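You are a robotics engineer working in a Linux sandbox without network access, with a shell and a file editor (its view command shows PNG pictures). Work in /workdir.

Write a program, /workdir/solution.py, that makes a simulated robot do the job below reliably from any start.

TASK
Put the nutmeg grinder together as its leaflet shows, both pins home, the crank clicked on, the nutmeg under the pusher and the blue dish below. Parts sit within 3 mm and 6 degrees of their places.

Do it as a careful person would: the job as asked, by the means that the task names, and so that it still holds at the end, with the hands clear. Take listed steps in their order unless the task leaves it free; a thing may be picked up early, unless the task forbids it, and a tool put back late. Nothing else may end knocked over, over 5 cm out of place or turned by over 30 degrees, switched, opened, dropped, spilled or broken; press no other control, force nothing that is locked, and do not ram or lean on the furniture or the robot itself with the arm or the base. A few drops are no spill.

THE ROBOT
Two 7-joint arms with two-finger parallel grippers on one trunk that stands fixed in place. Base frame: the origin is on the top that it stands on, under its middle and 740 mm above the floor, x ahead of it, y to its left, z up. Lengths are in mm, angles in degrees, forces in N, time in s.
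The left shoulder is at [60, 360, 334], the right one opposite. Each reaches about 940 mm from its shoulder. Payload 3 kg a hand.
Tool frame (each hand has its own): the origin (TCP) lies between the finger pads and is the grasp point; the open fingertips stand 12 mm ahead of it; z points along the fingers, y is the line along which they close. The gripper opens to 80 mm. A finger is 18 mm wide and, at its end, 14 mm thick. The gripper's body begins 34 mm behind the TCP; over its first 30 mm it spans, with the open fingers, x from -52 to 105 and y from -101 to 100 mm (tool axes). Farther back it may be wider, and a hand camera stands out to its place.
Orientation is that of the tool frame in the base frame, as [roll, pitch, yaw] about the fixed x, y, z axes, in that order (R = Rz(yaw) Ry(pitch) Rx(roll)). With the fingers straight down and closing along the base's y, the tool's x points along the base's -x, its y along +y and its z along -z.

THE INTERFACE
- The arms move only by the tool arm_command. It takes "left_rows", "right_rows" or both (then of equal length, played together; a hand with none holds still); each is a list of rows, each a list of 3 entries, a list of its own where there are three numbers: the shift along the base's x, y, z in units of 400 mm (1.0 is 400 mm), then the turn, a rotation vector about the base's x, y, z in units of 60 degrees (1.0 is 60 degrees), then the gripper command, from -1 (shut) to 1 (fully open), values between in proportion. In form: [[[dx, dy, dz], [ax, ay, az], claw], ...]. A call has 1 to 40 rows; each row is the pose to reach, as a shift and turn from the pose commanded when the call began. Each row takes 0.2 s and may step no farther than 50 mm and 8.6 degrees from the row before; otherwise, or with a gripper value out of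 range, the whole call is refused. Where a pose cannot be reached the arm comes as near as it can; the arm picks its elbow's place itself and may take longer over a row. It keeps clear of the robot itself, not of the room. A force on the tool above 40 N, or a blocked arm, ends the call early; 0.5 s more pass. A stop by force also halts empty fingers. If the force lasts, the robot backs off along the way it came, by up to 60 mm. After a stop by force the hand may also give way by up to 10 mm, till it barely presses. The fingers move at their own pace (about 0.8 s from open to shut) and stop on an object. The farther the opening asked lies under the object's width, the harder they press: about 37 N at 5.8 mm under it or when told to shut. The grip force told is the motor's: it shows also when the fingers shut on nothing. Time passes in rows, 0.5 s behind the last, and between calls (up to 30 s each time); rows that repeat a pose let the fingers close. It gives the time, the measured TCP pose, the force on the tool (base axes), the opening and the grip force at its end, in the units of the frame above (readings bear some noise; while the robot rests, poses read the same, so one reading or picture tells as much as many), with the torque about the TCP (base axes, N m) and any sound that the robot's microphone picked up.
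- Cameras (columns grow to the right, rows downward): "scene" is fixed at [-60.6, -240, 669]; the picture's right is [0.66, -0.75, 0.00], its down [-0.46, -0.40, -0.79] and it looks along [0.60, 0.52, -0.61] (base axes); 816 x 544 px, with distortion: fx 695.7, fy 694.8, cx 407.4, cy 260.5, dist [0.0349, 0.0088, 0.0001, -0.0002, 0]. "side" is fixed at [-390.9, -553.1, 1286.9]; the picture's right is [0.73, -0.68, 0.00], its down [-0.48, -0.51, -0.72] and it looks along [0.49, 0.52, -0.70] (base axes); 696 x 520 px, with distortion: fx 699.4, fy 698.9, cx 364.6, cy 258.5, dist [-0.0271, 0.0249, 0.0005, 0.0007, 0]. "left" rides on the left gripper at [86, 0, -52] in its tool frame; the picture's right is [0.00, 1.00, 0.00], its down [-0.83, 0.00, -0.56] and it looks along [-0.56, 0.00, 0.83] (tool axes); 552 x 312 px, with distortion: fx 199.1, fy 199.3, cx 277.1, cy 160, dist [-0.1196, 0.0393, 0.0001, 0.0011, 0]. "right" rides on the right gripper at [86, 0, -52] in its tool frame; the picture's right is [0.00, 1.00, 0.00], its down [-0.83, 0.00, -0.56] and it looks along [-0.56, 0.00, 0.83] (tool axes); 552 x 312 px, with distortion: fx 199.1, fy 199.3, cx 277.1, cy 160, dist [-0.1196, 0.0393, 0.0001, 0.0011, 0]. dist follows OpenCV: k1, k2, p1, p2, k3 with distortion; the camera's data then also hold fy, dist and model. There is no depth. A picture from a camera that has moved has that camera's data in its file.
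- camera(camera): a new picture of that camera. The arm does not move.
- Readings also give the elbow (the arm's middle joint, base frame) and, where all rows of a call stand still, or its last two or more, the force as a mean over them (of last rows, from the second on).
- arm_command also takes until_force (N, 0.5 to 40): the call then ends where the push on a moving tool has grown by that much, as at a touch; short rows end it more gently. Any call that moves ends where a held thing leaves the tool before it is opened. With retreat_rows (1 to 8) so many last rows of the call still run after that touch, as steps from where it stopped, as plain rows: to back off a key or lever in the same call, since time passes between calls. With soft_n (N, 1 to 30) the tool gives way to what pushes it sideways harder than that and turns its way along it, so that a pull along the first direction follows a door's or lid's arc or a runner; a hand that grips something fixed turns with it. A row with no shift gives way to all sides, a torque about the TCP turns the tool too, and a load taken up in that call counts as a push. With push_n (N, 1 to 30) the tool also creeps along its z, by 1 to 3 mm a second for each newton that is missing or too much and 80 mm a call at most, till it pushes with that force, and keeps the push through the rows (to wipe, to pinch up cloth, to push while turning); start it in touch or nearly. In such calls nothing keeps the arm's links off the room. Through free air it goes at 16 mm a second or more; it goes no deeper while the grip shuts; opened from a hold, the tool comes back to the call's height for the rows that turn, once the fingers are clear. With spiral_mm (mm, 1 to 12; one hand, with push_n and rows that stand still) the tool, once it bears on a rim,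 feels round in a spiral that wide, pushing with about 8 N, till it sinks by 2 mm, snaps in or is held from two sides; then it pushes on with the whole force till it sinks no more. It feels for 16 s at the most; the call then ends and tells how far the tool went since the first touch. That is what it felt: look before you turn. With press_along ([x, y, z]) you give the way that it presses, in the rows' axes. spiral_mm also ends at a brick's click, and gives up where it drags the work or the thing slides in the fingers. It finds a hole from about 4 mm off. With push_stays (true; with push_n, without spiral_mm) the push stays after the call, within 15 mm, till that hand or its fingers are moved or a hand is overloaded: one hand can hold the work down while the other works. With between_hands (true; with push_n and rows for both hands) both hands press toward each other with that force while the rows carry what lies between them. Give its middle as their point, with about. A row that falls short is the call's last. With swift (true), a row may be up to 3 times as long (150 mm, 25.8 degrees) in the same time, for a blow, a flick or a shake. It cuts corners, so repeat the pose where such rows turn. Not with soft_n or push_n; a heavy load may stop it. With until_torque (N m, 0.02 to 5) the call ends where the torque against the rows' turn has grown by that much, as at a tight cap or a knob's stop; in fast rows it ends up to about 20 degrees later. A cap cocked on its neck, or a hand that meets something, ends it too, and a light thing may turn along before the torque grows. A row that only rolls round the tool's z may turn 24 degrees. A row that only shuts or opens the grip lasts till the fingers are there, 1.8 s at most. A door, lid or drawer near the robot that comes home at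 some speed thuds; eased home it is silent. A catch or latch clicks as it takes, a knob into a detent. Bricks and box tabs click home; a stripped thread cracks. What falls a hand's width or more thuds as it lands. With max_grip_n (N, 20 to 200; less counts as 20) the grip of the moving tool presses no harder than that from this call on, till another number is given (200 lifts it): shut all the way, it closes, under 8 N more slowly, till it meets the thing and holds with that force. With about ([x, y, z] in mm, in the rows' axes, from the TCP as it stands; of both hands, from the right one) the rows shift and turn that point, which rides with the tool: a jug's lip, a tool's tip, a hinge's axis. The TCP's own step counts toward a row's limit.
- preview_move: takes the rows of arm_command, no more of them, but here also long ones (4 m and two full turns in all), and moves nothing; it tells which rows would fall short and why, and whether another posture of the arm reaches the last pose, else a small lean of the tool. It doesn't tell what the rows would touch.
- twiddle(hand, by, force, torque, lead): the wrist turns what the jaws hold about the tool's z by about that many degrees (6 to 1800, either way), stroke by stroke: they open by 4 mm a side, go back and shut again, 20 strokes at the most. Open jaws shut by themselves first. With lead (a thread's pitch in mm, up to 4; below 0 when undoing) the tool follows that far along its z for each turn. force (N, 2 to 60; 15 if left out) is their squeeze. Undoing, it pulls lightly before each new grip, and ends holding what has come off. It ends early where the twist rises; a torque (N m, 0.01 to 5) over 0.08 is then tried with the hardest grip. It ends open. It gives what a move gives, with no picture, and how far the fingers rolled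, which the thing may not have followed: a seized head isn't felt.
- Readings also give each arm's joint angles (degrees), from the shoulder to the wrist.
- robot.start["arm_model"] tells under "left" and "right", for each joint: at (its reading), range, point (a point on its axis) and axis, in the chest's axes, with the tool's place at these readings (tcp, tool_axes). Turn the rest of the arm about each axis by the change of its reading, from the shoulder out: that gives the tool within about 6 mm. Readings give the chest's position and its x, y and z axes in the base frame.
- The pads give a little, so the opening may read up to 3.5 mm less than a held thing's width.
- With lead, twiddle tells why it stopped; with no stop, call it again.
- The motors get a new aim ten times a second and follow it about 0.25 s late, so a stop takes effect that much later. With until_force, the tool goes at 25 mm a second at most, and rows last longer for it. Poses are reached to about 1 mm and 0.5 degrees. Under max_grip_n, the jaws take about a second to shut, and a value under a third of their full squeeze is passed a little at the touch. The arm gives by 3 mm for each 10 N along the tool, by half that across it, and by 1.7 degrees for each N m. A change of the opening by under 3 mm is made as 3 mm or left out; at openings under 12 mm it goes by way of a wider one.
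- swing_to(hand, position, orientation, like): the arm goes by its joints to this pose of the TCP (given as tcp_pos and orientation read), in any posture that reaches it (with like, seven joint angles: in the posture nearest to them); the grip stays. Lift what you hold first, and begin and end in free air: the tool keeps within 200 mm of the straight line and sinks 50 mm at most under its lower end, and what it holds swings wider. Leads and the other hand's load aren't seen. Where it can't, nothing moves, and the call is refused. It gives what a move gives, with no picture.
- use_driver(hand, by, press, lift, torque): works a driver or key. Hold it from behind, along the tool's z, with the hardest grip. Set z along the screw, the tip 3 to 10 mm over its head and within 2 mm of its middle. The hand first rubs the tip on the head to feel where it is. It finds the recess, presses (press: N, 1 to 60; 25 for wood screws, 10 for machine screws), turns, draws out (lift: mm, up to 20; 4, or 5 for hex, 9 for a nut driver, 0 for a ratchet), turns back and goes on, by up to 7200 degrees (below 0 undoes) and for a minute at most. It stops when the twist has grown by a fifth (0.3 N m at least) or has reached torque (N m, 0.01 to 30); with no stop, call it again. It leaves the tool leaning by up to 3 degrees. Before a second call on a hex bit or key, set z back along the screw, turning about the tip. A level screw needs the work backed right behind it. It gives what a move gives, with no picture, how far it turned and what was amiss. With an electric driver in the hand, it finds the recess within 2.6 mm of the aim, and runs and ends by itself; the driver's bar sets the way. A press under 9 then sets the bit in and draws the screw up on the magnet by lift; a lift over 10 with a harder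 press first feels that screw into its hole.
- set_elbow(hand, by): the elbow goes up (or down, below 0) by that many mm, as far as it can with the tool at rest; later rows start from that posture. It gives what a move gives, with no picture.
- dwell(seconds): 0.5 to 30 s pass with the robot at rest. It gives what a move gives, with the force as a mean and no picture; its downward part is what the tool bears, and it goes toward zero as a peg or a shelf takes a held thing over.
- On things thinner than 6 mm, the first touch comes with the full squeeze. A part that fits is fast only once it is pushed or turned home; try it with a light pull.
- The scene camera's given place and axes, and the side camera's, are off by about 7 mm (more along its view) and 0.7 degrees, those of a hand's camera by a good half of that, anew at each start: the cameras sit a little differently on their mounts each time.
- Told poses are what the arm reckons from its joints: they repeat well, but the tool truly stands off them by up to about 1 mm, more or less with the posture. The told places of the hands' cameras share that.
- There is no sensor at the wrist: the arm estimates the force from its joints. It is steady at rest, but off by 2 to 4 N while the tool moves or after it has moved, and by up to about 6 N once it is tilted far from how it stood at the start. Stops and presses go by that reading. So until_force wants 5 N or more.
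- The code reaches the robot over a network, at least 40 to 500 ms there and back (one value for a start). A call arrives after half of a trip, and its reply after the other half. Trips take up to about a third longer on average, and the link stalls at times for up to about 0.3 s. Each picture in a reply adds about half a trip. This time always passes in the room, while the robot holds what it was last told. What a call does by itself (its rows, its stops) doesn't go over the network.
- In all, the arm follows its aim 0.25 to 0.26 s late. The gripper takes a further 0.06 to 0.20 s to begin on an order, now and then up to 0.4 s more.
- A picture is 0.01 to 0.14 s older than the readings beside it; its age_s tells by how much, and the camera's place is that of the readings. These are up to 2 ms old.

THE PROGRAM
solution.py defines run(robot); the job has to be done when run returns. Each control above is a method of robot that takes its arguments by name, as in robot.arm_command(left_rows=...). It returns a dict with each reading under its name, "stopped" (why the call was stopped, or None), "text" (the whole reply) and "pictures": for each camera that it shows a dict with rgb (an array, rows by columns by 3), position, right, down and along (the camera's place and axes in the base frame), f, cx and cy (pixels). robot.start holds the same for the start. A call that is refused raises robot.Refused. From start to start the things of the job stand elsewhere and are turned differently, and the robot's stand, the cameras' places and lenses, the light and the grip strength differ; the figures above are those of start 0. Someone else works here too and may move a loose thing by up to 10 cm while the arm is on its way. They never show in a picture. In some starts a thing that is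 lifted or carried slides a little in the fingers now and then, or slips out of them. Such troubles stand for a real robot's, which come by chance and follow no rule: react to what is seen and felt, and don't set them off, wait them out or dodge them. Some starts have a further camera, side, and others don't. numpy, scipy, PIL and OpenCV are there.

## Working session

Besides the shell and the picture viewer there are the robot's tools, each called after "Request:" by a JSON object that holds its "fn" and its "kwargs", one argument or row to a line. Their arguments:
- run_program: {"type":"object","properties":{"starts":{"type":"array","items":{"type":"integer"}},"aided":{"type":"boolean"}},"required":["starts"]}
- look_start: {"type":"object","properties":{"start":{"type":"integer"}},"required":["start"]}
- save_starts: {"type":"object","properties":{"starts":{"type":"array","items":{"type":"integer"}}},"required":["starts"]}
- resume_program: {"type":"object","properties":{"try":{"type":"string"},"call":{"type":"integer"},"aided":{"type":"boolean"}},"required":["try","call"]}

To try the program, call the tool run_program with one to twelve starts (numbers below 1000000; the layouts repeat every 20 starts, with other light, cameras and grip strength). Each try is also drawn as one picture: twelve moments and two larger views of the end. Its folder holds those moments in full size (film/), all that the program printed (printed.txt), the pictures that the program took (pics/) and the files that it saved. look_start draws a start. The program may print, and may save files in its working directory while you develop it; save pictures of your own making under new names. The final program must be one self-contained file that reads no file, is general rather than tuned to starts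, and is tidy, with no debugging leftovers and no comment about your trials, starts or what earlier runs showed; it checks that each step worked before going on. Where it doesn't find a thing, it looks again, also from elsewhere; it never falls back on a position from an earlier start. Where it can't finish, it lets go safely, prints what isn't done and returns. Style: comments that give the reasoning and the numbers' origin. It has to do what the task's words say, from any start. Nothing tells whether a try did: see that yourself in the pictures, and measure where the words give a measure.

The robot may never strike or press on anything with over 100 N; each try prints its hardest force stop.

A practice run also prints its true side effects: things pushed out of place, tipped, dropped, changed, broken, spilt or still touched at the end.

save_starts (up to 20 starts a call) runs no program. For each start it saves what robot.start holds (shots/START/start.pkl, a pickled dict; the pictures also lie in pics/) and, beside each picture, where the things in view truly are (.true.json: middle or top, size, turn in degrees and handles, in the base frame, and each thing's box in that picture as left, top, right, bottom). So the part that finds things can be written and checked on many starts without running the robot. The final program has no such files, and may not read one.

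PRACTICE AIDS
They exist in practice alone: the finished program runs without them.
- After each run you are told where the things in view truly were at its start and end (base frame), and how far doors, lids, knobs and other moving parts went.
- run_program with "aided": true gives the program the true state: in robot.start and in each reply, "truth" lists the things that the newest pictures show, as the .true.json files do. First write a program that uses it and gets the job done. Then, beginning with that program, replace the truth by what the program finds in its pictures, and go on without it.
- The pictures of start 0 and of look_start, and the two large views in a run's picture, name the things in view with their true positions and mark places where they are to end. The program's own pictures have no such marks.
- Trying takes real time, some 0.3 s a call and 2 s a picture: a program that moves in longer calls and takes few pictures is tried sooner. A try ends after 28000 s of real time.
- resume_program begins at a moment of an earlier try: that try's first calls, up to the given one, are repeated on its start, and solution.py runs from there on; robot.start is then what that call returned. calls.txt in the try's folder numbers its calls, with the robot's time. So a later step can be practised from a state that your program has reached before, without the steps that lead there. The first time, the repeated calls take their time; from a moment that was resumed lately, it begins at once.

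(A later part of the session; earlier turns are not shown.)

```bash
cd /workdir; cat dev/flip.py; grep -n "def see_facing" -A45 src/i_job.py; wc -l src/*.py
```

```text
_fe=Job.find_everything
def _fe2(self):
    _fe(self)
    k=int(self.places["base"][0,3])%2
    self.places["column"]=self.places["column"]@RZ(90)
    self.places["housing"]=self.places["housing"]@TR(-4,0,0)@RZ(180)
Job.find_everything=_fe2
618:    def see_facing(self, name):
619-        """Column and housing sit in their seats any way round, but the pins need the holes to face the front, and
620-        the drum needs the housing's mouth over the recess. So these are looked at squarely before a pin goes in."""
621-        T, heading = self.places[name], yaw_of(self.places["base"]) + (90 if name == "column" else 150)
622-        views = self.look_at(self.left, apply(T, [0, 0, 55]), heading, 35, 160)
623-        dbg_facing(self, name, views)
624-        seen = fitted(name, T, views, others(self.places, name), 1).T if views else T
625-        if gap(seen, T)[1] > 45:
626-            self.places[name] = seen
627-
628-    def straighten_crank(self):
629-        """Friction stops the crank's swing up to 18 degrees from plumb. The drum, whose rim is easier to get at,
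630-        turns it the rest of the way."""
631-        for _ in range(3):
632-            axle = self.places["housing"] @ TR(0, 0, AXLE_Z)
633-            _, y, z = (inv(axle) @ self.places["crank"] @ BALL)[:3, 3]
634-            angle = np.degrees(np.arctan2(y, -z))
635-            spin = axle @ RX(-angle) @ inv(axle)
636-            push = abs(angle) > 2.5 and self.choose(lambda arm: plan_turns(arm, self.places, spin))
637-            dbg("  plumb", round(angle, 1), push and (push.arm.hand, round(push.margin, 1), fmt(push.pose)))
638-            if not push:
639-                return
640-            arm = push.arm
641-            if arm.reach_in(push):
642-                arm.fingers(0)
643-                dbg("  rim", arm.width, arm.force().round(1))
644-                arm.rows(line(arm.T, spin @ arm.T, angle=2) + [spin @ arm.T])
645-                arm.fingers(push.opening)
646-                self.places["crank"] = self.seat("crank")
647-            arm.move(arm.T @ TR(0, 0, -BACK), 8)
648-            self.inspect("crank", arm)
649-
650-    def see_tower(self, views, name):
651-        self.see_grinder(views)
652-        for part in ("column", "housing"):
653-            if part in self.built and part != name:
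654-                self.see_part(part, views, 1.5, 1.2)
655-        return self.see_part(name, views, 1.2, 1.5, 2.5)
656-
657-    def is_home(self, name):
658-        """Sideways, the seat leaves a part no more than its play, and the nutmeg may roll to the chute's wall; so
659-        what counts is how deep it sits. Pictures tell a height less well than a length, but there the part's weight
660-        helps it home. The dish alone lies loose. The crank is free to turn."""
661-        short, aside, degrees = self.misfit(name)
662-        return name == "nutmeg" or (-6 < short < (3.5 if SEATS[name].way[2] else 2.1)
663-                                    and aside < (2.6 if name == "dish" else 5)
   107 src/a_geom.py
   158 src/b_parts.py
    85 src/c_kin.py
    84 src/d_space.py
   217 src/e_vision.py
   284 src/f_find.py
   314 src/g_arm.py
   585 src/h_plan.py
   795 src/i_job.py
  2629 total
```

```bash
cd /workdir; grep "facing" runs/072_*/dbg.txt runs/07[01]_*/dbg.txt runs/069_*/dbg.txt 2>/dev/null| cut -c1-200; grep -n "def dbg_facing" -A16 dev/dbg.py; cat dev/lg.py; cat src/f_find.py
```

```text
runs/072_start12/dbg.txt:  facing column 1 [-0.121, 0.0]
runs/072_start12/dbg.txt:  facing column 1 [0.29, 0.0]
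runs/072_start12/dbg.txt:  facing housing 1 [0.478, 0.465, 0.579, 0.437]
runs/072_start12/dbg.txt:  facing housing 1 [0.539, 0.502, 0.546, 0.465]
runs/072_start12/dbg.txt:  facing housing 1 [0.476, 0.448, 0.567, 0.429]
runs/072_start12/dbg.txt:  facing housing 1 [0.55, 0.496, 0.554, 0.466]
runs/072_start12/dbg.txt:  facing housing 1 [0.488, 0.458, 0.593, 0.439]
runs/072_start12/dbg.txt:  facing housing 1 [0.532, 0.472, 0.534, 0.445]
runs/072_start12/dbg.txt:  facing housing 1 [0.469, 0.448, 0.561, 0.434]
runs/072_start12/dbg.txt:  facing housing 1 [0.549, 0.483, 0.544, 0.453]
runs/072_start17/dbg.txt:  facing column 1 [-0.105, 0.0]
runs/072_start17/dbg.txt:  facing column 1 [0.256, 0.0]
runs/072_start17/dbg.txt:  facing housing 1 [0.439, 0.391, 0.539, 0.381]
runs/072_start17/dbg.txt:  facing housing 1 [0.539, 0.48, 0.537, 0.466]
runs/072_start5/dbg.txt:  facing column 1 [-0.127, 0.0]
runs/072_start5/dbg.txt:  facing column 1 [0.306, 0.0]
runs/072_start5/dbg.txt:  facing housing 1 [0.471, 0.444, 0.568, 0.431]
runs/072_start5/dbg.txt:  facing housing 1 [0.532, 0.478, 0.519, 0.444]
runs/072_start8/dbg.txt:  facing column 1 [-0.122, 0.0]
runs/072_start8/dbg.txt:  facing column 1 [0.293, 0.0]
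runs/072_start8/dbg.txt:  facing housing 1 [0.458, 0.397, 0.537, 0.388]
runs/072_start8/dbg.txt:  facing housing 1 [0.487, 0.414, 0.466, 0.376]
44:def dbg_facing(j,name,views):
45-    T=j.places[name];sc=others(j.places,name);o=[]
46-    for a in (0,90) if name=='column' else SQUARE:
47-        b=resting(name,T@RZ(a),1,8);fit([b],views,(2,),sc);o.append(round(float(hole_votes(b.T,views,sc) if name=='column' else b.score),3))
48-    dbg('  facing',name,len(views),o)
import sys;sys.path.insert(0,'/workdir/dev')
from core import *
exec(open('/workdir/dev/aid.py').read())
import pickle,glob
def load(run):
    r=str(run).split('_');d=glob.glob(f'/workdir/runs/{int(r[0]):03d}_'+('start'+r[1] if r[1:] else '*'))[0];out=[]
    for tag,pic,tool,w,places,ld,grip,fix in pickle.load(open(d+'/log.pkl','rb')):
        m=Mount(.2,.05);m.fix=fix;m.kept=fix.copy();v=View(pic,m,tool,w,[(SHAPES[ld],tool@grip)] if ld else []);v.load=ld;P=dict(places)
        if ld:P[ld]=tool@grip
        out.append((tag,v,P))
    return out
if __name__=='__main__':
    L=load(sys.argv[1])
    if len(sys.argv)<3:print([(i,l[0][:20]) for i,l in enumerate(L)])
    else:
        z=float(sys.argv[3]) if len(sys.argv)>3 else 1.4
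        ims=[]
        for i in map(int,sys.argv[2].split(',')):
            tag,v,P=L[i];im=overlay(v,[(SHAPES[k],T) for k,T in P.items()],2) if len(sys.argv)<5 else cv2.resize(v.rgb[:,:,::-1],None,fx=2,fy=2,interpolation=cv2.INTER_CUBIC)
            im=cv2.resize(im[:,150:-150],None,fx=z/2,fy=z/2,interpolation=cv2.INTER_AREA);cv2.putText(im,f'{i} {tag}',(5,20),0,.6,(255,0,255),2);ims.append(im)
        n=3 if z<1.6 else 2
        while len(ims)%n and len(ims)>n:ims.append(ims[0]*0)
        cv2.imwrite('/workdir/pics/a.png',np.vstack([np.hstack(ims[k:k+n]) for k in range(0,len(ims),n)]))


# ---------------------------------------------------------------------------
# Finding: pictures are laid onto level slices over the table, where a part's edges agree at their height
# ---------------------------------------------------------------------------

CELL, LEVEL = 2.5, 5.0      # mm across and up; a picture from 350 mm has 1.8 mm a pixel


def tints(image):
    """How red, blue, dark grey, pale and brown each pixel is, from 0 to 1. Ratios hold in any light; wood, which
    is nearest to red, has more green than blue."""
    r, g, b = np.moveaxis(image, -1, 0)
    total = r + g + b + 30
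    grey = (0.13 - np.abs(r - b) / total) / 0.05
    return np.clip([((r - 2 * g + b) / total - 0.05) / 0.1, ((b - r) / total - 0.03) / 0.08,
                    np.minimum(grey, (450 - total) / 100), np.minimum(grey + 0.5, (total - 300) / 100),
                    ((r - b) / total - 0.06) / 0.06], 0, 1)


RED, BLUE, DARK, PALE, BROWN = range(5)
# Points inside a part, with the colour that is seen there from any side.
PAINT = {
    "base": [(DARK, x, y, 14) for x in (-55, 0, 55) for y in (-35, 35)],
    "pin": [(RED, 0, 0, -11)],
    "drum": [(RED, 24 * np.cos(a), 24 * np.sin(a), 1.5) for a in range(6)],
    "crank": [(RED, 0, 0, 11), (DARK, 55.5, 0, -14)],
    "chute": [(RED, x, y, 21) for x in (-14, 14) for y in (-14, 14)],
    "nutmeg": [(BROWN, x, y, 13) for x in (-2, 2) for y in (-2, 2)],
    "dish": [(BLUE, x, y, 10) for x in (-12, 12) for y in (-12, 12)],
    "leaflet": [(PALE, x, 6, 15) for x in range(-195, 196, 30)],
}


class Slices:
    """What some views show of a patch of the table, slice by slice.

    An edge is a complex number whose angle is twice the edge's: so its two sides count alike, while
    edges that cross, as in clutter, cancel. `slack` (mm) widens the edges for cameras that are unsure."""

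    def __init__(self, views, low, high, slack):
        self.views, self.low, self.slack, self.done = views, np.array(low, float), slack, {}
        self.grid = np.stack(np.meshgrid(np.arange(low[0], high[0], CELL), np.arange(low[1], high[1], CELL), [0.0]),
                             -1)[:, :, 0]

    def __getitem__(self, level):
        if level not in self.done:
            edges, colours, count = 0, 0, 0.5       # half a blank view, so that one view alone counts less
            for view in self.views:
                Q = apply(inv(view.T), self.grid + UP * level * LEVEL)
                u, v = np.moveaxis(view.pixels(Q).astype(np.float32), -1, 0)
                image = cv2.remap(view.image, u, v, cv2.INTER_LINEAR, borderMode=cv2.BORDER_REPLICATE)
                seen = cv2.remap(view.free, u, v, cv2.INTER_NEAREST) * (Q[..., 2] > 20)
                slope = (cv2.Sobel(image, -1, 1, 0) + 1j * cv2.Sobel(image, -1, 0, 1)) / 8
                edge = (slope * slope).sum(2) * 100 / (image.mean(2) + 10)
                size = np.sqrt(np.abs(edge)) + 1e-6
                edges = edges + seen * edge / size / (size + 8)
                colours, count = colours + seen * tints(image), count + seen
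            layers = np.stack([edges.real, edges.imag, *colours]) / count
            self.done[level] = [cv2.GaussianBlur(a.astype(np.float32), (0, 0), self.slack / CELL) for a in layers]
        return self.done[level]

    def gather(self, terms):
        """For each place of a thing, the weighted sum of layers at points that go with it."""
        total = np.zeros(self.grid.shape[:2], np.float32)
        rows, columns = total.shape
        for layer, weight, (x, y, z) in terms:
            i, j = int(round(y / CELL)), int(round(x / CELL))
            if abs(i) < rows and abs(j) < columns:
                part = total[max(-i, 0):rows - max(i, 0), max(-j, 0):columns - max(j, 0)]
                values = self[int(round(z / LEVEL))][layer]
                part += weight * values[max(i, 0):rows + min(i, 0), max(j, 0):columns + min(j, 0)]
        return total

    def guesses(self, name, lying, period):
        """The likeliest poses of a part that rests as `lying` does; it looks the same every `period` degrees."""
        shape, eye = SHAPES[name], TR(0, 0, 400) @ RX(180)
        C = inv(eye) @ lying
        e = shape.edges[facing(shape.edges, inv(C)[:3, 3])]
        e = e[~hidden(apply(C, e[:, :3]), apply(C, shape.tri))]
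        P, d = apply(lying, e[:, :3]), e[:, 3:6] @ lying[:3, :3].T
        keep = np.nonzero((np.abs(d[:, 2]) < 0.9) & (P[:, 2] < 100))[0]
        keep = np.random.default_rng(0).permutation(keep)[:90]
        P, across = P[keep], -unit(d[keep, :2]).view(complex)[:, 0] ** 2
        paint = np.array(PAINT.get(kind(name), np.zeros((0, 4))))
        # From one turn to the next, the farthest point goes by two cells.
        yaws = np.linspace(0, period, int(np.radians(period) * np.hypot(*P.T[:2]).max() / (2 * CELL)) + 1, False)
        best, best_yaw = np.full(self.grid.shape[:2], -1.0), np.zeros(self.grid.shape[:2])
        for yaw in yaws:
            Q, w = apply(RZ(yaw), P), across * np.exp(2j * np.radians(yaw)) / len(P)
            score = self.gather([(k, float(a), p) for k, part in enumerate((w.real, w.imag)) for a, p in zip(part, Q)])
            if len(paint):
                spots = apply(RZ(yaw) @ lying, paint[:, 1:])
                score *= self.gather([(2 + int(c), 1 / len(paint), p) for c, p in zip(paint[:, 0], spots)])
            best_yaw[score > best] = yaw
            best = np.maximum(best, score)
        i, j = np.nonzero((best >= cv2.dilate(best, np.ones((7, 7)))) & (best > 0.05))
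        order = np.argsort(-best[i, j])[:60]
        return [(best[i[k], j[k]], pose(self.grid[i[k], j[k]]) @ RZ(best_yaw[i[k], j[k]]) @ lying) for k in order]


def laid(name, *turns):
    """Poses in which a part rests with its middle over the origin, for pairs of a turn and its period."""
    corners = [apply(R, SHAPES[name].tri.reshape(-1, 3)) for R, _ in turns]
    return [(pose((P.min(0) + P.max(0) * [1, 1, 0]) / [-2, -2, -1]) @ R, period)
            for P, (R, period) in zip(corners, turns)]


# How each part can rest on the table, the way it is laid out first, and the degrees after which it looks
# the same again. The odd angles are those at which a second edge comes down on the table.
LYING = {
    "base": [(EYE4, 360)], "leaflet": [(EYE4, 360)],
    "dish": laid("dish", (EYE4, 1), (RX(180), 1), (RX(72.5), 360)),
    "chute": laid("chute", (EYE4, 90), (RX(90), 180)),
    "crank": laid("crank", (RX(-90) @ RZ(180), 360), (RX(-90), 360), (RY(160.4), 360), (RY(-22.6), 360)),
    "housing": [(EYE4, 360)] + laid("housing", *((R, 360) for R in (RY(90), RY(-90), RX(83), RX(-83), RX(180)))),
    **{name: laid(name, (RX(-90), 360), (EYE4, 90)) for name in ("pin1", "pin2")},
    "drum": laid("drum", (RX(-92.5) @ RZ(90), 360), (EYE4, 1)),
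    "column": laid("column", (EYE4, 90), (RX(90), 180), (RY(90), 180)),
    "pusher": laid("pusher", (EYE4, 90), (RX(90), 360)),
    "nutmeg": [(EYE4, 1)],
}
# At first these lie in the rest's forks and rails.
ON_REST = {"pin": TR(0, -13.5, 19) @ RX(-90), "drum": TR(0, -44, 39) @ RX(-90) @ RZ(90)}
# Share of an outline that lies on edges: a part that is there gets 0.44 to 0.8, clutter mostly under 0.35.
SURE, LIKELY, ABSENT = 0.46, 0.38, 0.3


def others(places, *names):
    return [(SHAPES[name], T) for name, T in places.items() if name not in names]


def middle_of(name, T):
    return apply(T, SHAPES[name].tri.mean((0, 1)))


def resting(name, T, mm, degrees, loose=0.0):
    """A part that may have slid on what it rests on; a `loose` one may also lie higher or aslant."""
    yaw = 0 if name in ("dish", "nutmeg") and T[2, 2] > 0.99 else degrees
    return Body([(name, EYE4)], T, (mm, mm, loose, 2 * loose, 2 * loose, yaw), axes=inv(T) @ pose(middle_of(name, T)))


def painted(name, T, views, screens):
    """How much of its colour shows where a part would be at T, from 0 to 1. Points over 16 mm behind the part's
    own faces are left out, and a quarter of the rest may be spoilt by gloss or shade."""
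    shares = []
    for view in views:
        to_camera = inv(view.T)
        for colour, *point in PAINT.get(kind(name), ()):
            Q = apply(to_camera @ T, [point])
            u, v = np.clip(view.pixels(Q)[0], 0, view.size - 1).astype(int)
            if (view.free[v, u] and not hidden(Q - 15 * unit(Q), apply(to_camera @ T, SHAPES[name].tri))[0]
                    and not any(hidden(Q, apply(to_camera @ S, shape.tri))[0] for shape, S in screens)):
                shares.append(tints(view.image[v, u])[colour])
    return min(1.33 * sum(shares) / max(len(shares), 1), 1.0)


def hole_votes(T, views, screens):
    """How much speaks for the column's pin holes being where they would be at T; a blank face speaks against it.
    A hole's grey differs from its face's by 10 to 80 per cent, that of a blank spot by under 6."""
    # Five spots lie in a hole, and four on the face round it.
    spots = np.array([[0, 0, 0]] + [[r * x, 0, r * z] for r in (1, 7) for x, z in ((1, 0), (-1, 0), (0, 1), (0, -1))])
    votes = 0.0
    for view in views:
        to_camera = inv(view.T)
        for side in (1, -1):
            for z in (12.7, 66.8):
                Q = apply(to_camera @ T, spots + [0, side * 14.8, z])
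                squarely = -side * unit(Q[0]) @ (to_camera @ T)[:3, 1]
                u, v = np.clip(view.pixels(Q), 0, view.size - 1).T.astype(np.float32)
                if (squarely > 0.2 and view.free[v.astype(int), u.astype(int)].all()
                        and not any(hidden(Q[:1], apply(to_camera @ S, shape.tri))[0] for shape, S in screens)):
                    grey = cv2.remap(view.image, u[None], v[None], cv2.INTER_LINEAR)[0].mean(1)
                    contrast = abs(1 - grey[:5].mean() / grey[5:].mean())
                    votes += (squarely - 0.2) * (200 / Q[0, 2]) ** 2 * (min(contrast, 0.3) - 0.09)
    return votes


def hole_turn(T, views, screens):
    """The turn, none or a quarter, that brings a column at T to have its holes where the pictures show them."""
    return max((EYE4, RZ(90)), key=lambda turn: hole_votes(T @ turn, views, screens))


def fitted(name, T, views, screens, mm, loose=0.0):
    """A resting part fitted from about T. What its outline hardly tells is settled by trying each way:
    where the housing's mouth is, and which of the column's faces have the holes."""
    turns = SQUARE if name == "housing" and abs(T[2, 2]) > 0.9 else (0,)
    bodies = [resting(name, T @ RZ(a), mm, 8, loose) for a in turns]
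    for body in bodies:
        fit([body], views, (mm * 200 / np.mean([gap(view.T, T)[0] for view in views]) // 0.5 * 0.5 + 1,), screens)
    body = max(bodies, key=lambda body: body.score)
    if name == "column":
        turn = hole_turn(body.T, views, screens)
        body.start, body.axes = body.start @ turn, inv(turn) @ body.axes
    return body


def first_pose(name):
    return [(ON_REST.get(kind(name), LYING[name][0][0]), LYING[name][0][1])]


def flat_poses(name):
    """How a part may lie flat on the table, on the rest or on the base's plate."""
    poses = [(TR(0, 0, lift) @ lying, period) for lying, period in LYING[name] for lift in (0, 10, 16)]
    return poses[:1] if name == "base" else poses + first_pose(name) * (name == "drum")


def leaning_poses(name):
    """How a part may lean on an edge, in steps of about 13 degrees."""
    turns = [lying for lying, _ in LYING[name]]
    for tilt, step in ((13, 90), (26, 45)) * (name not in ("base", "nutmeg")):
        for R in (RX(tilt) @ RZ(a) @ lying for a in range(0, 360, step) for lying, _ in LYING[name]):
            if (alike_poses(name, R)[:, 2, :3] @ np.array(turns)[:, 2, :3].T).max() < np.cos(np.radians(9)):
                turns.append(R)
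    leaning = laid(name, *((R, 360) for R in turns[len(LYING[name]):]))
    return [(TR(0, 0, lift) @ lying, period) for lying, period in leaning for lift in (0, 11)]


def could_rest(name, T, places, slack):
    """Two things cannot fill the same room, and a part's middle lies among the points that bear it, which are
    those within `slack` mm of the table or of another thing."""
    shape = SHAPES[name]
    inner = [S[:3, 3] + S[:3, 2] * half[2] * k for S, half, _ in shape.solids for k in (-0.5, 0, 0.5)]
    weighty = np.average(inner[1::3], 0, [half.prod() for _, half, _ in shape.solids])
    points = apply(T, np.vstack([shape.edges[::3, :3]] + inner * (name != "dish")))
    balls = np.c_[points, np.zeros(len(points))][:, None]
    # The dish and the rest's forks and rails count as blocks, though there is room in them.
    board = solids_of({"rest": places["rest"]})[:1] if "rest" in places else []
    taken = solids_of(places, but=[name, "rest", "dish"]) + board
    borne = points[distance(balls, solids_of(places, but=[name]), slack + 1) < slack, :2].astype(np.float32)
    return distance(balls, taken).min() > -5 and ("rest" not in places or len(borne) > 0 and cv2.pointPolygonTest(
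        cv2.convexHull(borne), apply(T, weighty)[:2].tolist(), True) > -8)


def candidates(name, slices, places, poses, loose=0):
    """Fits of a part where the slices suggest it in one of these poses, best first. `places` are the other things."""
    def ranked_with(T, mm=2 * slices.slack + 1):
        body = fitted(name, T, slices.views, screens, mm, loose)
        # Among many poses some will fit clutter by chance, so then the colour has to be right, too.
        if len(poses) > 1 and kind(name) in PAINT:
            body.score -= 0.2 * (1 - painted(name, body.T, slices.views, screens))
        possible = body.points > 30 and could_rest(name, body.T, places, 3)
        return sorted(bodies + [body], key=lambda body: -body.score) if possible else bodies

    guesses = sorted((guess for lying, period in poses for guess in slices.guesses(name, lying, period)),
                     key=lambda guess: -guess[0])
    bodies, screens, dice = [], others(places, name), np.random.default_rng(0)
    for k, T in enumerate(islice((T for _, T in guesses if could_rest(name, T, places, 3 + loose)), 16)):
        bodies = ranked_with(T)
        bodies = ranked_with(T, 1.2) if loose else bodies
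        if bodies and bodies[0].score > SURE and k >= (5 if len(poses) > 1 else 1):
            break
    # With all six freedoms, a fit is easily caught on wrong edges, so the best ones are shaken.
    for k in range(36 * bool(loose and bodies)):
        body = bodies[min(k % 3, len(bodies) - 1)]
        shake = body.axes @ twist(dice.normal(size=6) * [1.5, 1.5, 1.5, 3, 3, 2]) @ inv(body.axes)
        bodies = ranked_with(body.T @ shake, 1.2 + 2 * (k % 2))
    return bodies


def recognised(name, slices, places, fallen):
    """The best fit of a part in close pictures, or None. A leaning pose has more freedom to suit chance edges,
    so it has to fit better than a flat one."""
    flat = [body for body in candidates(name, slices, places, (flat_poses if fallen else first_pose)(name))[:1]
            if body.score > LIKELY]
    if fallen and not (flat and flat[0].score > SURE and air_round(name, flat[0].T, places, 6)[0] > 5):
        for body in candidates(name, slices, places, leaning_poses(name), 4)[:1]:
            if body.score - 0.03 > max([0.4] + [other.score for other in flat]):
                return body
    return flat[0] if flat else None


def nearest_rest(name, T):
    """The pose over the origin in which a part comes to rest, if it is let go turned as it is at T."""
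    poses = np.vstack([alike_poses(name, lying) for lying, _ in LYING[name]])
    return poses[(poses[:, 2, :3] @ T[2, :3]).argmax()]


def rest_under(places):
    """The rest is wood on wood and shows badly, but at first the pins and the drum lie on it: their middles
    at (-65, -15), (-15, -15) and (60, 0)."""
    pins = (apply(places["pin1"], [0, 0, 13.5]) + apply(places["pin2"], [0, 0, 13.5])) / 2
    x, y, _ = apply(places["drum"], [0, 0, 44])
    return TR(x, y, 0) @ RZ(np.degrees(np.arctan2(y - pins[1], x - pins[0]) - np.arctan2(15, 100))) @ TR(-60, 0, 0)
```

```bash
cd /workdir; cat src/b_parts.py src/e_vision.py
```

```text
# ---------------------------------------------------------------------------
# The parts. Sizes were measured in close-up pictures; they are those of the edges as a camera sees
# them, which bevels draw in by some tenths of a mm.
# ---------------------------------------------------------------------------


class Shape:
    """A thing's surface (what it hides), its edges (what is seen of it) and its bulk (what may be hit)."""

    def __init__(self):
        self.tri = np.zeros((0, 3, 3))
        self.edges = np.zeros((0, 13))      # point, direction, the two faces' normals, whether it is sharp
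        self.solids = []                    # pose, half sizes, whether it is round about its z

    def loft(self, rings, T=EYE4):
        """Joins rings of points by faces. The rings run up the outside and down the inside."""
        G = np.array([apply(T, ring) for ring in rings])
        H = np.roll(G, -1, 1)
        N = unit(np.cross(H[1:] - G[:-1], G[1:] - H[:-1]))
        tri = np.concatenate([np.stack([G[:-1], H[:-1], H[1:]], 2), np.stack([G[:-1], H[1:], G[1:]], 2)])
        tri = tri.reshape(-1, 3, 3)
        area = np.linalg.norm(np.cross(tri[:, 1] - tri[:, 0], tri[:, 2] - tri[:, 0]), axis=1)
        self.tri = np.vstack([self.tri, tri[area > 1e-6]])
        for i in range(len(G) - 1):
            for j in range(G.shape[1]):
                self.edge(G[i, j], G[i + 1, j], N[i, j], N[i, j - 1])
                if i:
                    self.edge(G[i, j], H[i, j], N[i - 1, j], N[i, j])
        return self

    def edge(self, a, b, n1, n2, sharp=False):
        length = np.linalg.norm(b - a)
        if length > 0.3:
            n = max(1, int(round(length / 2.5)))
            points = a + (np.arange(n)[:, None] + 0.5) / n * (b - a)
            rest = np.r_[(b - a) / length, n1, n2, sharp or n1 @ n2 < 0.8]
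            self.edges = np.vstack([self.edges, np.c_[points, np.tile(rest, (n, 1))]])

    def turned(self, profile, T=EYE4, sides=32):
        a = np.arange(sides) * 2 * np.pi / sides
        return self.loft([np.c_[r * np.cos(a), r * np.sin(a), z + 0 * a] for r, z in profile], T)

    def square(self, profile, T=EYE4):
        return self.loft([[[r, r, z], [-r, r, z], [-r, -r, z], [r, -r, z]] for r, z in profile], T)

    def block(self, low, high, T=EYE4):
        middle, half = (np.array(high) + low) / 2, (np.array(high) - low) / 2
        return self.square([(0, -1), (1, -1), (1, 1), (0, 1)], T @ pose(middle, np.diag(half)))

    def plate(self, x, y, z, corner):
        a = np.radians(np.arange(24) % 6 * 18 + np.arange(24) // 6 * 90)
        mid = np.radians(45 + np.arange(24) // 6 * 90)
        rim = np.c_[np.sign(np.cos(mid)) * (x - corner) + corner * np.cos(a),
                    np.sign(np.sin(mid)) * (y - corner) + corner * np.sin(a)]
        return self.loft([np.c_[rim * k, h + 0 * a] for k, h in ((0, 0), (1, 0), (1, z), (0, z))])

    def ball(self, r, T):
        return self.turned([(r * np.sin(a), -r * np.cos(a)) for a in np.linspace(0, np.pi, 11)], T, 20)

    def hole(self, r, T):
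        """The rim of a hole in a flat face."""
        sides = max(12, int(r * 2.4))
        a = np.arange(sides + 1) * 2 * np.pi / sides
        P = apply(T, np.c_[np.cos(a), np.sin(a), 0 * a] * r / np.cos(np.pi / sides))
        for i in range(sides):
            self.edge(P[i], P[i + 1], T[:3, 2], T[:3, 2], True)
        return self

    def cross_holes(self, x, half, z):
        return self.hole(3.35, TR(x, half, z) @ RX(-90)).hole(3.35, TR(x, -half, z) @ RX(90))

    def bulk(self, half, T, is_round=False):
        self.solids.append((T, np.array(half, float), is_round))
        return self


SOCKET_X, RECESS_X = -34.0, 32.0        # along the base, from its middle
AXLE_Z = 52.8                           # the drum's axis over the housing's foot


def make_shapes():
    """Standing parts have their origin under their middle; pin, drum and crank have their axis along z."""
    s = {name: Shape() for name in ("base", "column", "housing", "pin", "drum", "crank", "chute", "nutmeg",
                                    "pusher", "dish", "rest", "leaflet")}
    (s["base"].plate(74.8, 51.7, 15.4, 10)
     .square([(21.85, 14), (21.85, 38.4), (15.6, 38.4), (15.6, 14)], TR(SOCKET_X, 0, 0))
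     .cross_holes(SOCKET_X, 21.85, 28.8).hole(23.6, TR(RECESS_X, 0, 15.5))
     .bulk((75, 52, 8), TR(0, 0, 8)).bulk((22, 22, 12), TR(SOCKET_X, 0, 27)))
    (s["column"].square([(0, 0), (13.7, 0), (14.9, 1.3), (14.9, 78.5), (13.7, 79.8), (0, 79.8)])
     .cross_holes(0, 14.9, 13).cross_holes(0, 14.9, 67).bulk((15, 15, 40), TR(0, 0, 40)))
    axle = TR(0, 0, AXLE_Z) @ RY(90)
    (s["housing"].square([(0, 0), (21.9, 0), (21.9, 26), (0, 26)]).cross_holes(0, 21.9, 10.5)
     .square([(22.6, 68), (22.6, 92.4), (18.6, 92.4), (18.6, 81), (0, 81)])
     .turned([(0, -28.8), (28.1, -28.8), (28.1, 24.8), (23.5, 24.8), (23.5, -25), (0, -25)], axle, 48)
     .hole(8.2, axle @ TR(0, 0, -28.8) @ RY(180))
     .bulk((22.6, 22.6, 46.5), TR(0, 0, 46.5)).bulk((28.2, 28.2, 27), axle @ TR(0, 0, -2), True))
    # The pin's origin lies in its head's inner face.
    (s["pin"].square([(0, -22), (7.4, -22), (9, -20.4), (9, -1.6), (7.4, 0), (0, 0)])
     .turned([(3, 0), (3, 45.5), (1.3, 49), (0, 49)], sides=16)
     .bulk((9, 9, 11), TR(0, 0, -11)).bulk((3, 3, 24.5), TR(0, 0, 24.5), True))
    # The drum's origin lies in its rim's outer face.
    (s["drum"].turned([(0, 60), (20.1, 60), (20.1, 0), (25.25, 0), (25.25, 5.7), (22.7, 5.7), (22.7, 64.4),
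                       (0, 64.4)], sides=48).turned([(7.5, 64.4), (7.5, 86.2), (6.2, 87.7), (0, 87.7)], sides=20)
     .bulk((25.4, 25.4, 3), TR(0, 0, 3), True).bulk((23, 23, 32.5), TR(0, 0, 32.5), True)
     .bulk((7.5, 7.5, 12), TR(0, 0, 76), True))
    # The crank's origin lies in its hub's closed end; its arm runs along x.
    (s["crank"].turned([(0, 0), (14, 0), (14, 22), (8.1, 22), (8.1, 5), (0, 5)])
     .block((10, -7.6, 0), (62.8, 7.6, 4.6)).ball(13.8, TR(55.5, 0, -14))
     .bulk((14, 14, 11), TR(0, 0, 11), True).bulk((27, 8, 2.5), TR(36, 0, 2.5))
     .bulk((14, 14, 13), TR(56, 0, -13), True))
    (s["chute"].square([(14.5, 0), (17.9, 0), (17.9, 41.3), (14.5, 41.3), (14.5, 0)])
     .bulk((18, 18, 21), TR(0, 0, 21)))
    s["nutmeg"].ball(10.9, TR(0, 0, 11)).bulk((11, 11, 11), TR(0, 0, 11), True)
    (s["pusher"].square([(0, 0), (13.75, 0), (13.75, 36.3), (0, 36.3)])
     .turned([(7.7, 36), (7.7, 41), (11.45, 44.2), (11.45, 55.7), (7, 59.9), (0, 59.9)], sides=24)
     .bulk((14, 14, 19), TR(0, 0, 19)).bulk((12, 12, 12), TR(0, 0, 48), True))
    (s["dish"].turned([(0, 0), (20.7, 0), (28.1, 23.4), (26.1, 23.4), (18.7, 2), (0, 2)], sides=48)
     .bulk((28, 28, 12), TR(0, 0, 12), True))
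    # The rest is a board with a hole to hang it by, two forks for the pins and two rails for the drum.
    (s["rest"].plate(124.8, 54.8, 9.6, 10).hole(6, TR(-100, 28, 9.7)).bulk((125, 55, 10), EYE4)
     .bulk((35, 6, 10.5), TR(-40, 5, 10.5)).bulk((25, 18, 10.5), TR(68, 0, 10.5)))
    # The leaflet's origin lies under the middle of its foot edge. It leans back by 30 degrees, and the wall
    # stands behind its prop.
    (s["leaflet"].block((-210, 0, 0), (210, 2, 300), TR(0, 0, 5) @ RX(-30))
     .bulk((212, 60, 158), RX(-30) @ TR(0, 57, 153)).bulk((900, 100, 450), TR(0, 295, 450)))
    s["pin1"] = s["pin2"] = s["pin"]
    return s


SHAPES = make_shapes()
SQUARE, ROUND = range(0, 360, 90), range(0, 360, 30)
# Turns that leave a part as it was.
ALIKE = {
    "column": [RZ(a) @ end for a in (0, 180) for end in (EYE4, TR(0, 0, 80) @ RX(180))],
    "chute": [RZ(a) @ end for a in SQUARE for end in (EYE4, TR(0, 0, 41.7) @ RX(180))],
    "pin": [RZ(a) for a in SQUARE], "pusher": [RZ(a) for a in SQUARE],
    "drum": [RZ(a) for a in ROUND], "nutmeg": [RZ(a) for a in ROUND], "dish": [RZ(a) for a in ROUND],
}


def kind(name):
    return name.rstrip("12")


def alike_poses(name, T):
    return T @ np.array(ALIKE.get(kind(name), [EYE4]))


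def finger_shape(width):
    """What the fingers may hide in their hand's picture, in the tool frame, drawn a little too large."""
    shape = Shape()
    for side in (1, -1):
        shape.loft([[[x, side * (width / 2 + y), z] for x, y in ((h, b), (-h, b), (-h, a), (h, a))][::side]
                    for h, a, b, z in ((0, 12, 12, -45), (14, 1, 30, -45), (11.5, -1, 17, -10), (11, -1, 15, 14),
                                       (0, 7, 7, 14))])
    return shape


# ---------------------------------------------------------------------------
# Seeing: the parts' edges are drawn into pictures, and poses are moved till they lie on the edges there
# ---------------------------------------------------------------------------


def hidden(P, tri):
    """Which points lie over 1 mm behind one of the triangles; both are given in the camera's frame."""
    a, b, c = tri[:, 0], tri[:, 1], tri[:, 2]
    n = np.cross(b - a, c - a)
    depth = (n * a).sum(1)
    a, b, c, n, depth = (v[depth < 0] for v in (a, b, c, n, depth))
    Q = P - unit(P)
    inside = (Q @ np.cross(a, b).T <= 0) & (Q @ np.cross(b, c).T <= 0) & (Q @ np.cross(c, a).T <= 0)
    return (inside & (Q @ n.T < depth)).any(1)


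def facing(edges, eye):
    """Which edge points may show from an eye in their own frame: those on the outline, and sharp ones."""
    sight = unit(eye - edges[:, :3])
    one, two = (edges[:, 6:9] * sight).sum(1), (edges[:, 9:12] * sight).sum(1)
    return ((one > 0) != (two > 0)) | ((edges[:, 12] > 0) & (np.maximum(one, two) > 0.1))


def sharpness(image):
    """How much steeper the strongest edges are than in a copy blurred by 1.5 pixels; 1.7 for an average camera."""
    grey = image.mean(2)
    fine, coarse = (np.hypot(cv2.Sobel(a, -1, 1, 0), cv2.Sobel(a, -1, 0, 1))
                    for a in (grey, cv2.GaussianBlur(grey, (0, 0), 1.5)))
    strongest = fine >= np.quantile(fine, 0.99)
    return (fine[strongest].sum() + 1) / (coarse[strongest].sum() + 1)


class Mount:
    """How far a camera sits off its told place, how well that is known, and how sharp its pictures are."""

    def __init__(self, mm=4.0, degrees=0.5):    # a hand camera's errors as the robot's description gives them
        self.fix = np.zeros(6)
        self.kept = np.zeros(6)
        self.weight = self.at_first = np.diag(1 / np.array([mm, mm, 2 * mm, degrees, degrees, degrees]) ** 2)
        self.sharpness = []     # of each of its pictures

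    def forget(self):
        """Makes ready for a fit to the same pictures again, which must not count twice."""
        self.kept, self.weight = np.zeros(6), self.at_first


class View:
    """A hand's picture with its camera, the tool's pose, the fingers' opening and what they hold."""

    def __init__(self, picture, mount, tool, width, load=()):
        axes = np.stack([picture["right"], picture["down"], picture["along"]], 1)
        self.told = pose(picture["position"], Rotation.from_matrix(axes).as_matrix())
        self.mount, self.tool, self.width = mount, tool, width
        self.own = np.zeros(6)      # what this picture alone is off by, as the arm is in this posture
        self.f = np.array([picture["f"], picture.get("fy", picture["f"])])
        self.c = np.array([picture["cx"], picture["cy"]])
        self.dist = np.array(picture.get("dist", np.zeros(5)), float)
        self.rgb = np.asarray(picture["rgb"])
        self.size = np.array(self.rgb.shape[1::-1])
        self.image = cv2.GaussianBlur(self.rgb.astype(np.float32), (0, 0), 0.6)
        mount.sharpness.append(sharpness(self.image))
        self.fingers = [(finger_shape(width), tool)]
        # What rides with the hand must not be mistaken for things in the room, so a margin round it is left out.
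        self.free = np.pad(np.ones(self.size[::-1] - 4, np.uint8), 2)
        for shape, T in [*self.fingers, *load]:
            for corners in self.pixels(apply(inv(self.T) @ T, shape.tri)):
                cv2.fillConvexPoly(self.free, corners.astype(np.int32), 0)
        self.free = cv2.erode(self.free, np.ones((11, 11)))

    @property
    def T(self):
        return self.told @ twist(self.mount.fix + self.own)

    def pixels(self, Q):
        """Where points in the camera's frame lie in the picture."""
        z = np.maximum(Q[..., 2], 1e-3)
        x, y = np.clip(Q[..., 0] / z, -3, 3), np.clip(Q[..., 1] / z, -3, 3)
        k1, k2, p1, p2, k3 = self.dist
        r2 = x * x + y * y
        g = 1 + r2 * (k1 + r2 * (k2 + r2 * k3))
        return np.stack([x * g + 2 * p1 * x * y + p2 * (r2 + 2 * x * x),
                         y * g + p1 * (r2 + 2 * y * y) + 2 * p2 * x * y], -1) * self.f + self.c

    def outline(self, shape, T, others=(), held=False):
        """The edge points of a shape that show: in its frame, in the picture, and the way across each."""
        to_camera = inv(self.T)
        C, e = to_camera @ T, shape.edges
        Q = apply(C, e[:, :3])
        uv = self.pixels(Q)
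        inside = (Q[:, 2] > 20) & (uv > 3).all(1) & (uv < self.size - 4).all(1)
        i = np.nonzero(inside & facing(e, inv(C)[:3, 3]))[0]
        i = i[held | (self.free[uv[i, 1].astype(int), uv[i, 0].astype(int)] > 0)]
        for other, S in [(shape, T), *self.fingers, *others]:
            if len(i):
                tri = apply(to_camera @ S, other.tri)
                corners = self.pixels(tri.reshape(-1, 3))
                k = ((uv[i] > corners.min(0) - 3) & (uv[i] < corners.max(0) + 3)).all(1)
                if k.any():
                    k[k] = hidden(Q[i[k]], tri)
                    i = i[~k]
        along = unit(self.pixels(Q[i] + 0.5 * e[i, 3:6] @ C[:3, :3].T) - uv[i])
        return e[i, :3], uv[i], np.c_[-along[:, 1], along[:, 0]]

    def profiles(self, uv, across, span):
        """The colour's change across each edge point, every half pixel: as it is, and evened for brightness."""
        steps = np.arange(-span - 0.5, span + 0.51, 0.5)
        colour = 0
        for aside in (-1, 0, 1):
            X = (uv + aside * across[:, ::-1] * [1, -1])[:, None] + across[:, None] * steps[:, None]
            X = X.astype(np.float32)
            colour = colour + cv2.remap(self.image, X[..., 0], X[..., 1], cv2.INTER_CUBIC,
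                                        borderMode=cv2.BORDER_REPLICATE) / 3
        raw = np.linalg.norm(colour[:, 2:] - colour[:, :-2], axis=2)
        return steps[1:-1], raw, raw * np.sqrt(100 / (np.abs(colour[:, 1:-1]).mean(2) + 10))

    def match(self, uv, across, reach, near):
        """How far the picture's edge lies from each point, and the weight of that finding.

        Single points would snap to the wrong one of two close edges, so the whole outline first votes
        on a common shift of up to `reach` pixels; each point then takes the edge `near` that."""
        steps, raw, strength = self.profiles(uv, across, reach + 2 * near + 0.5)
        rows, voted = np.arange(len(uv)), np.zeros(len(uv))
        if reach:
            shifts = np.mgrid[-reach:reach + 0.1:0.5, -reach:reach + 0.1:0.5].reshape(2, -1)
            shifts = shifts[:, np.hypot(*shifts) <= reach]
            at = np.rint((across @ shifts - steps[0]) * 2).astype(int)
            votes = (strength / (strength + 10))[rows[:, None], at].sum(0)
            voted = across @ shifts[:, (votes * (1 - 0.1 * (np.hypot(*shifts) / reach) ** 2)).argmax()]
        before, top, after = raw[:, :-2], raw[:, 1:-1], raw[:, 2:]
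        steps, strength = steps[1:-1], strength[:, 1:-1]
        peak = (top > before) & (top >= after) & (strength > 2)
        j = (peak * np.minimum(strength, 25) ** 0.7 * np.exp(-0.5 * ((steps - voted[:, None]) / near) ** 2)).argmax(1)
        before, top, after, peak, strength = (v[rows, j] for v in (before, top, after, peak, strength))
        offset = steps[j] + 0.25 * (before - after) / np.minimum(before - 2 * top + after, -1e-6)
        weight = peak * strength / (strength + 6) / (1 + ((offset - voted) / near) ** 2) ** 2
        # All weights grow in step with a camera's sharpness; that is taken out, so one set of limits serves any.
        return np.where(peak, offset, 0), weight * 1.7 / np.median(self.mount.sharpness)


class Body:
    """Parts that move as one in a fit. `sigma` tells how far (mm, degrees) it may lie from T along and
    about the axes of `axes`; 0 fixes it. With `held`, poses are given in the tool frame."""

    def __init__(self, parts, T, sigma, axes=EYE4, held=False):
        self.parts, self.start, self.axes, self.held = parts, T, axes, held
        self.weight = 1 / np.maximum(np.array(sigma, float), 1e-4) ** 2
        self.move = np.zeros(6)
        self.score, self.points, self.spread = 0.0, 0, np.array(sigma, float)

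    @property
    def T(self):
        return self.start @ self.axes @ twist(self.move) @ inv(self.axes)

    def seen_from(self, view):
        return view.tool @ self.T if self.held else self.T


# Errors of neighbouring edge points go together, so each counts as if it were 1.5 pixels unsure.
PIXEL_WEIGHT = 1 / 1.5 ** 2
# From posture to posture the told tool pose is off by some tenths of a mm.
POSTURE_WEIGHT = 1 / np.array([0.25, 0.25, 0.25, 0.05, 0.05, 0.05]) ** 2
FINE = ((0, 1.5), (0, 1.0), (0, 1.0))


def fit(bodies, views, reaches=(4, 2), screens=(), learn=False):
    """Moves bodies, and camera mounts as far as they are unsure, till the edges agree (Gauss-Newton).

    `screens` are further things that may hide them. With `learn`, the mounts keep what was found."""
    mounts = list({id(v.mount): v.mount for v in views}.values())
    items = bodies + mounts + views
    at = {id(item): np.arange(6) + 6 * k for k, item in enumerate(items)}
    for reach, near in [(r, 1.5) for r in reaches] + list(FINE):
        H, g = np.zeros((6 * len(items),) * 2), np.zeros(6 * len(items))
        for body in bodies:
            body.score, body.points = 0.0, 0
        for view in views:
            shown = [(body, SHAPES[name], body.seen_from(view) @ S) for body in bodies for name, S in body.parts]
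            for body in bodies:
                found = [(T, *view.outline(shape, T, [*(s[1:] for s in shown if s[2] is not T), *screens], body.held))
                         for owner, shape, T in shown if owner is body]
                if sum(len(f[1]) for f in found) < 8:
                    continue
                W = np.vstack([apply(T, P) for T, P, _, _ in found])
                uv, across = np.vstack([f[2] for f in found]), np.vstack([f[3] for f in found])
                offset, weight = view.match(uv, across, reach, near)
                body.score += weight.sum()
                body.points += len(weight)
                camera, frame = view.T, body.seen_from(view) @ body.axes
                Q = apply(inv(camera), W)
                G = np.stack([((view.pixels(Q + 0.01 * d) - uv) * across).sum(1) / 0.01 for d in np.eye(3)], 1)
                by_camera = -np.c_[G, np.radians(np.cross(Q, G))]
                G = G @ camera[:3, :3].T @ frame[:3, :3]
                by_body = np.c_[G, np.radians(np.cross(apply(inv(frame), W), G))]
                J = np.c_[by_body, by_camera, by_camera]
                k = np.r_[at[id(body)], at[id(view.mount)], at[id(view)]]
                H[np.ix_(k, k)] += J.T @ (J * weight[:, None]) * PIXEL_WEIGHT
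                g[k] += J.T @ (weight * offset) * PIXEL_WEIGHT
        priors = ([(np.diag(b.weight), b.move) for b in bodies] + [(m.weight, m.fix - m.kept) for m in mounts]
                  + [(np.diag(POSTURE_WEIGHT), v.own) for v in views])
        for item, (weight, value) in zip(items, priors):
            H[np.ix_(at[id(item)], at[id(item)])] += weight
            g[at[id(item)]] -= weight @ value
        unsure = np.linalg.inv(H)
        step = unsure @ g
        for item, value in zip(items, [b.move for b in bodies] + [m.fix for m in mounts] + [v.own for v in views]):
            value += step[at[id(item)]]
    for body in bodies:
        body.score /= max(body.points, 1)
        body.spread = np.sqrt(np.diag(unsure)[at[id(body)]])
    for mount in mounts:
        if learn:
            mount.kept, mount.weight = mount.fix.copy(), np.linalg.inv(unsure[np.ix_(at[id(mount)], at[id(mount)])])
        mount.fix = mount.kept.copy()
    for view in views:
        view.own[:] = 0
```

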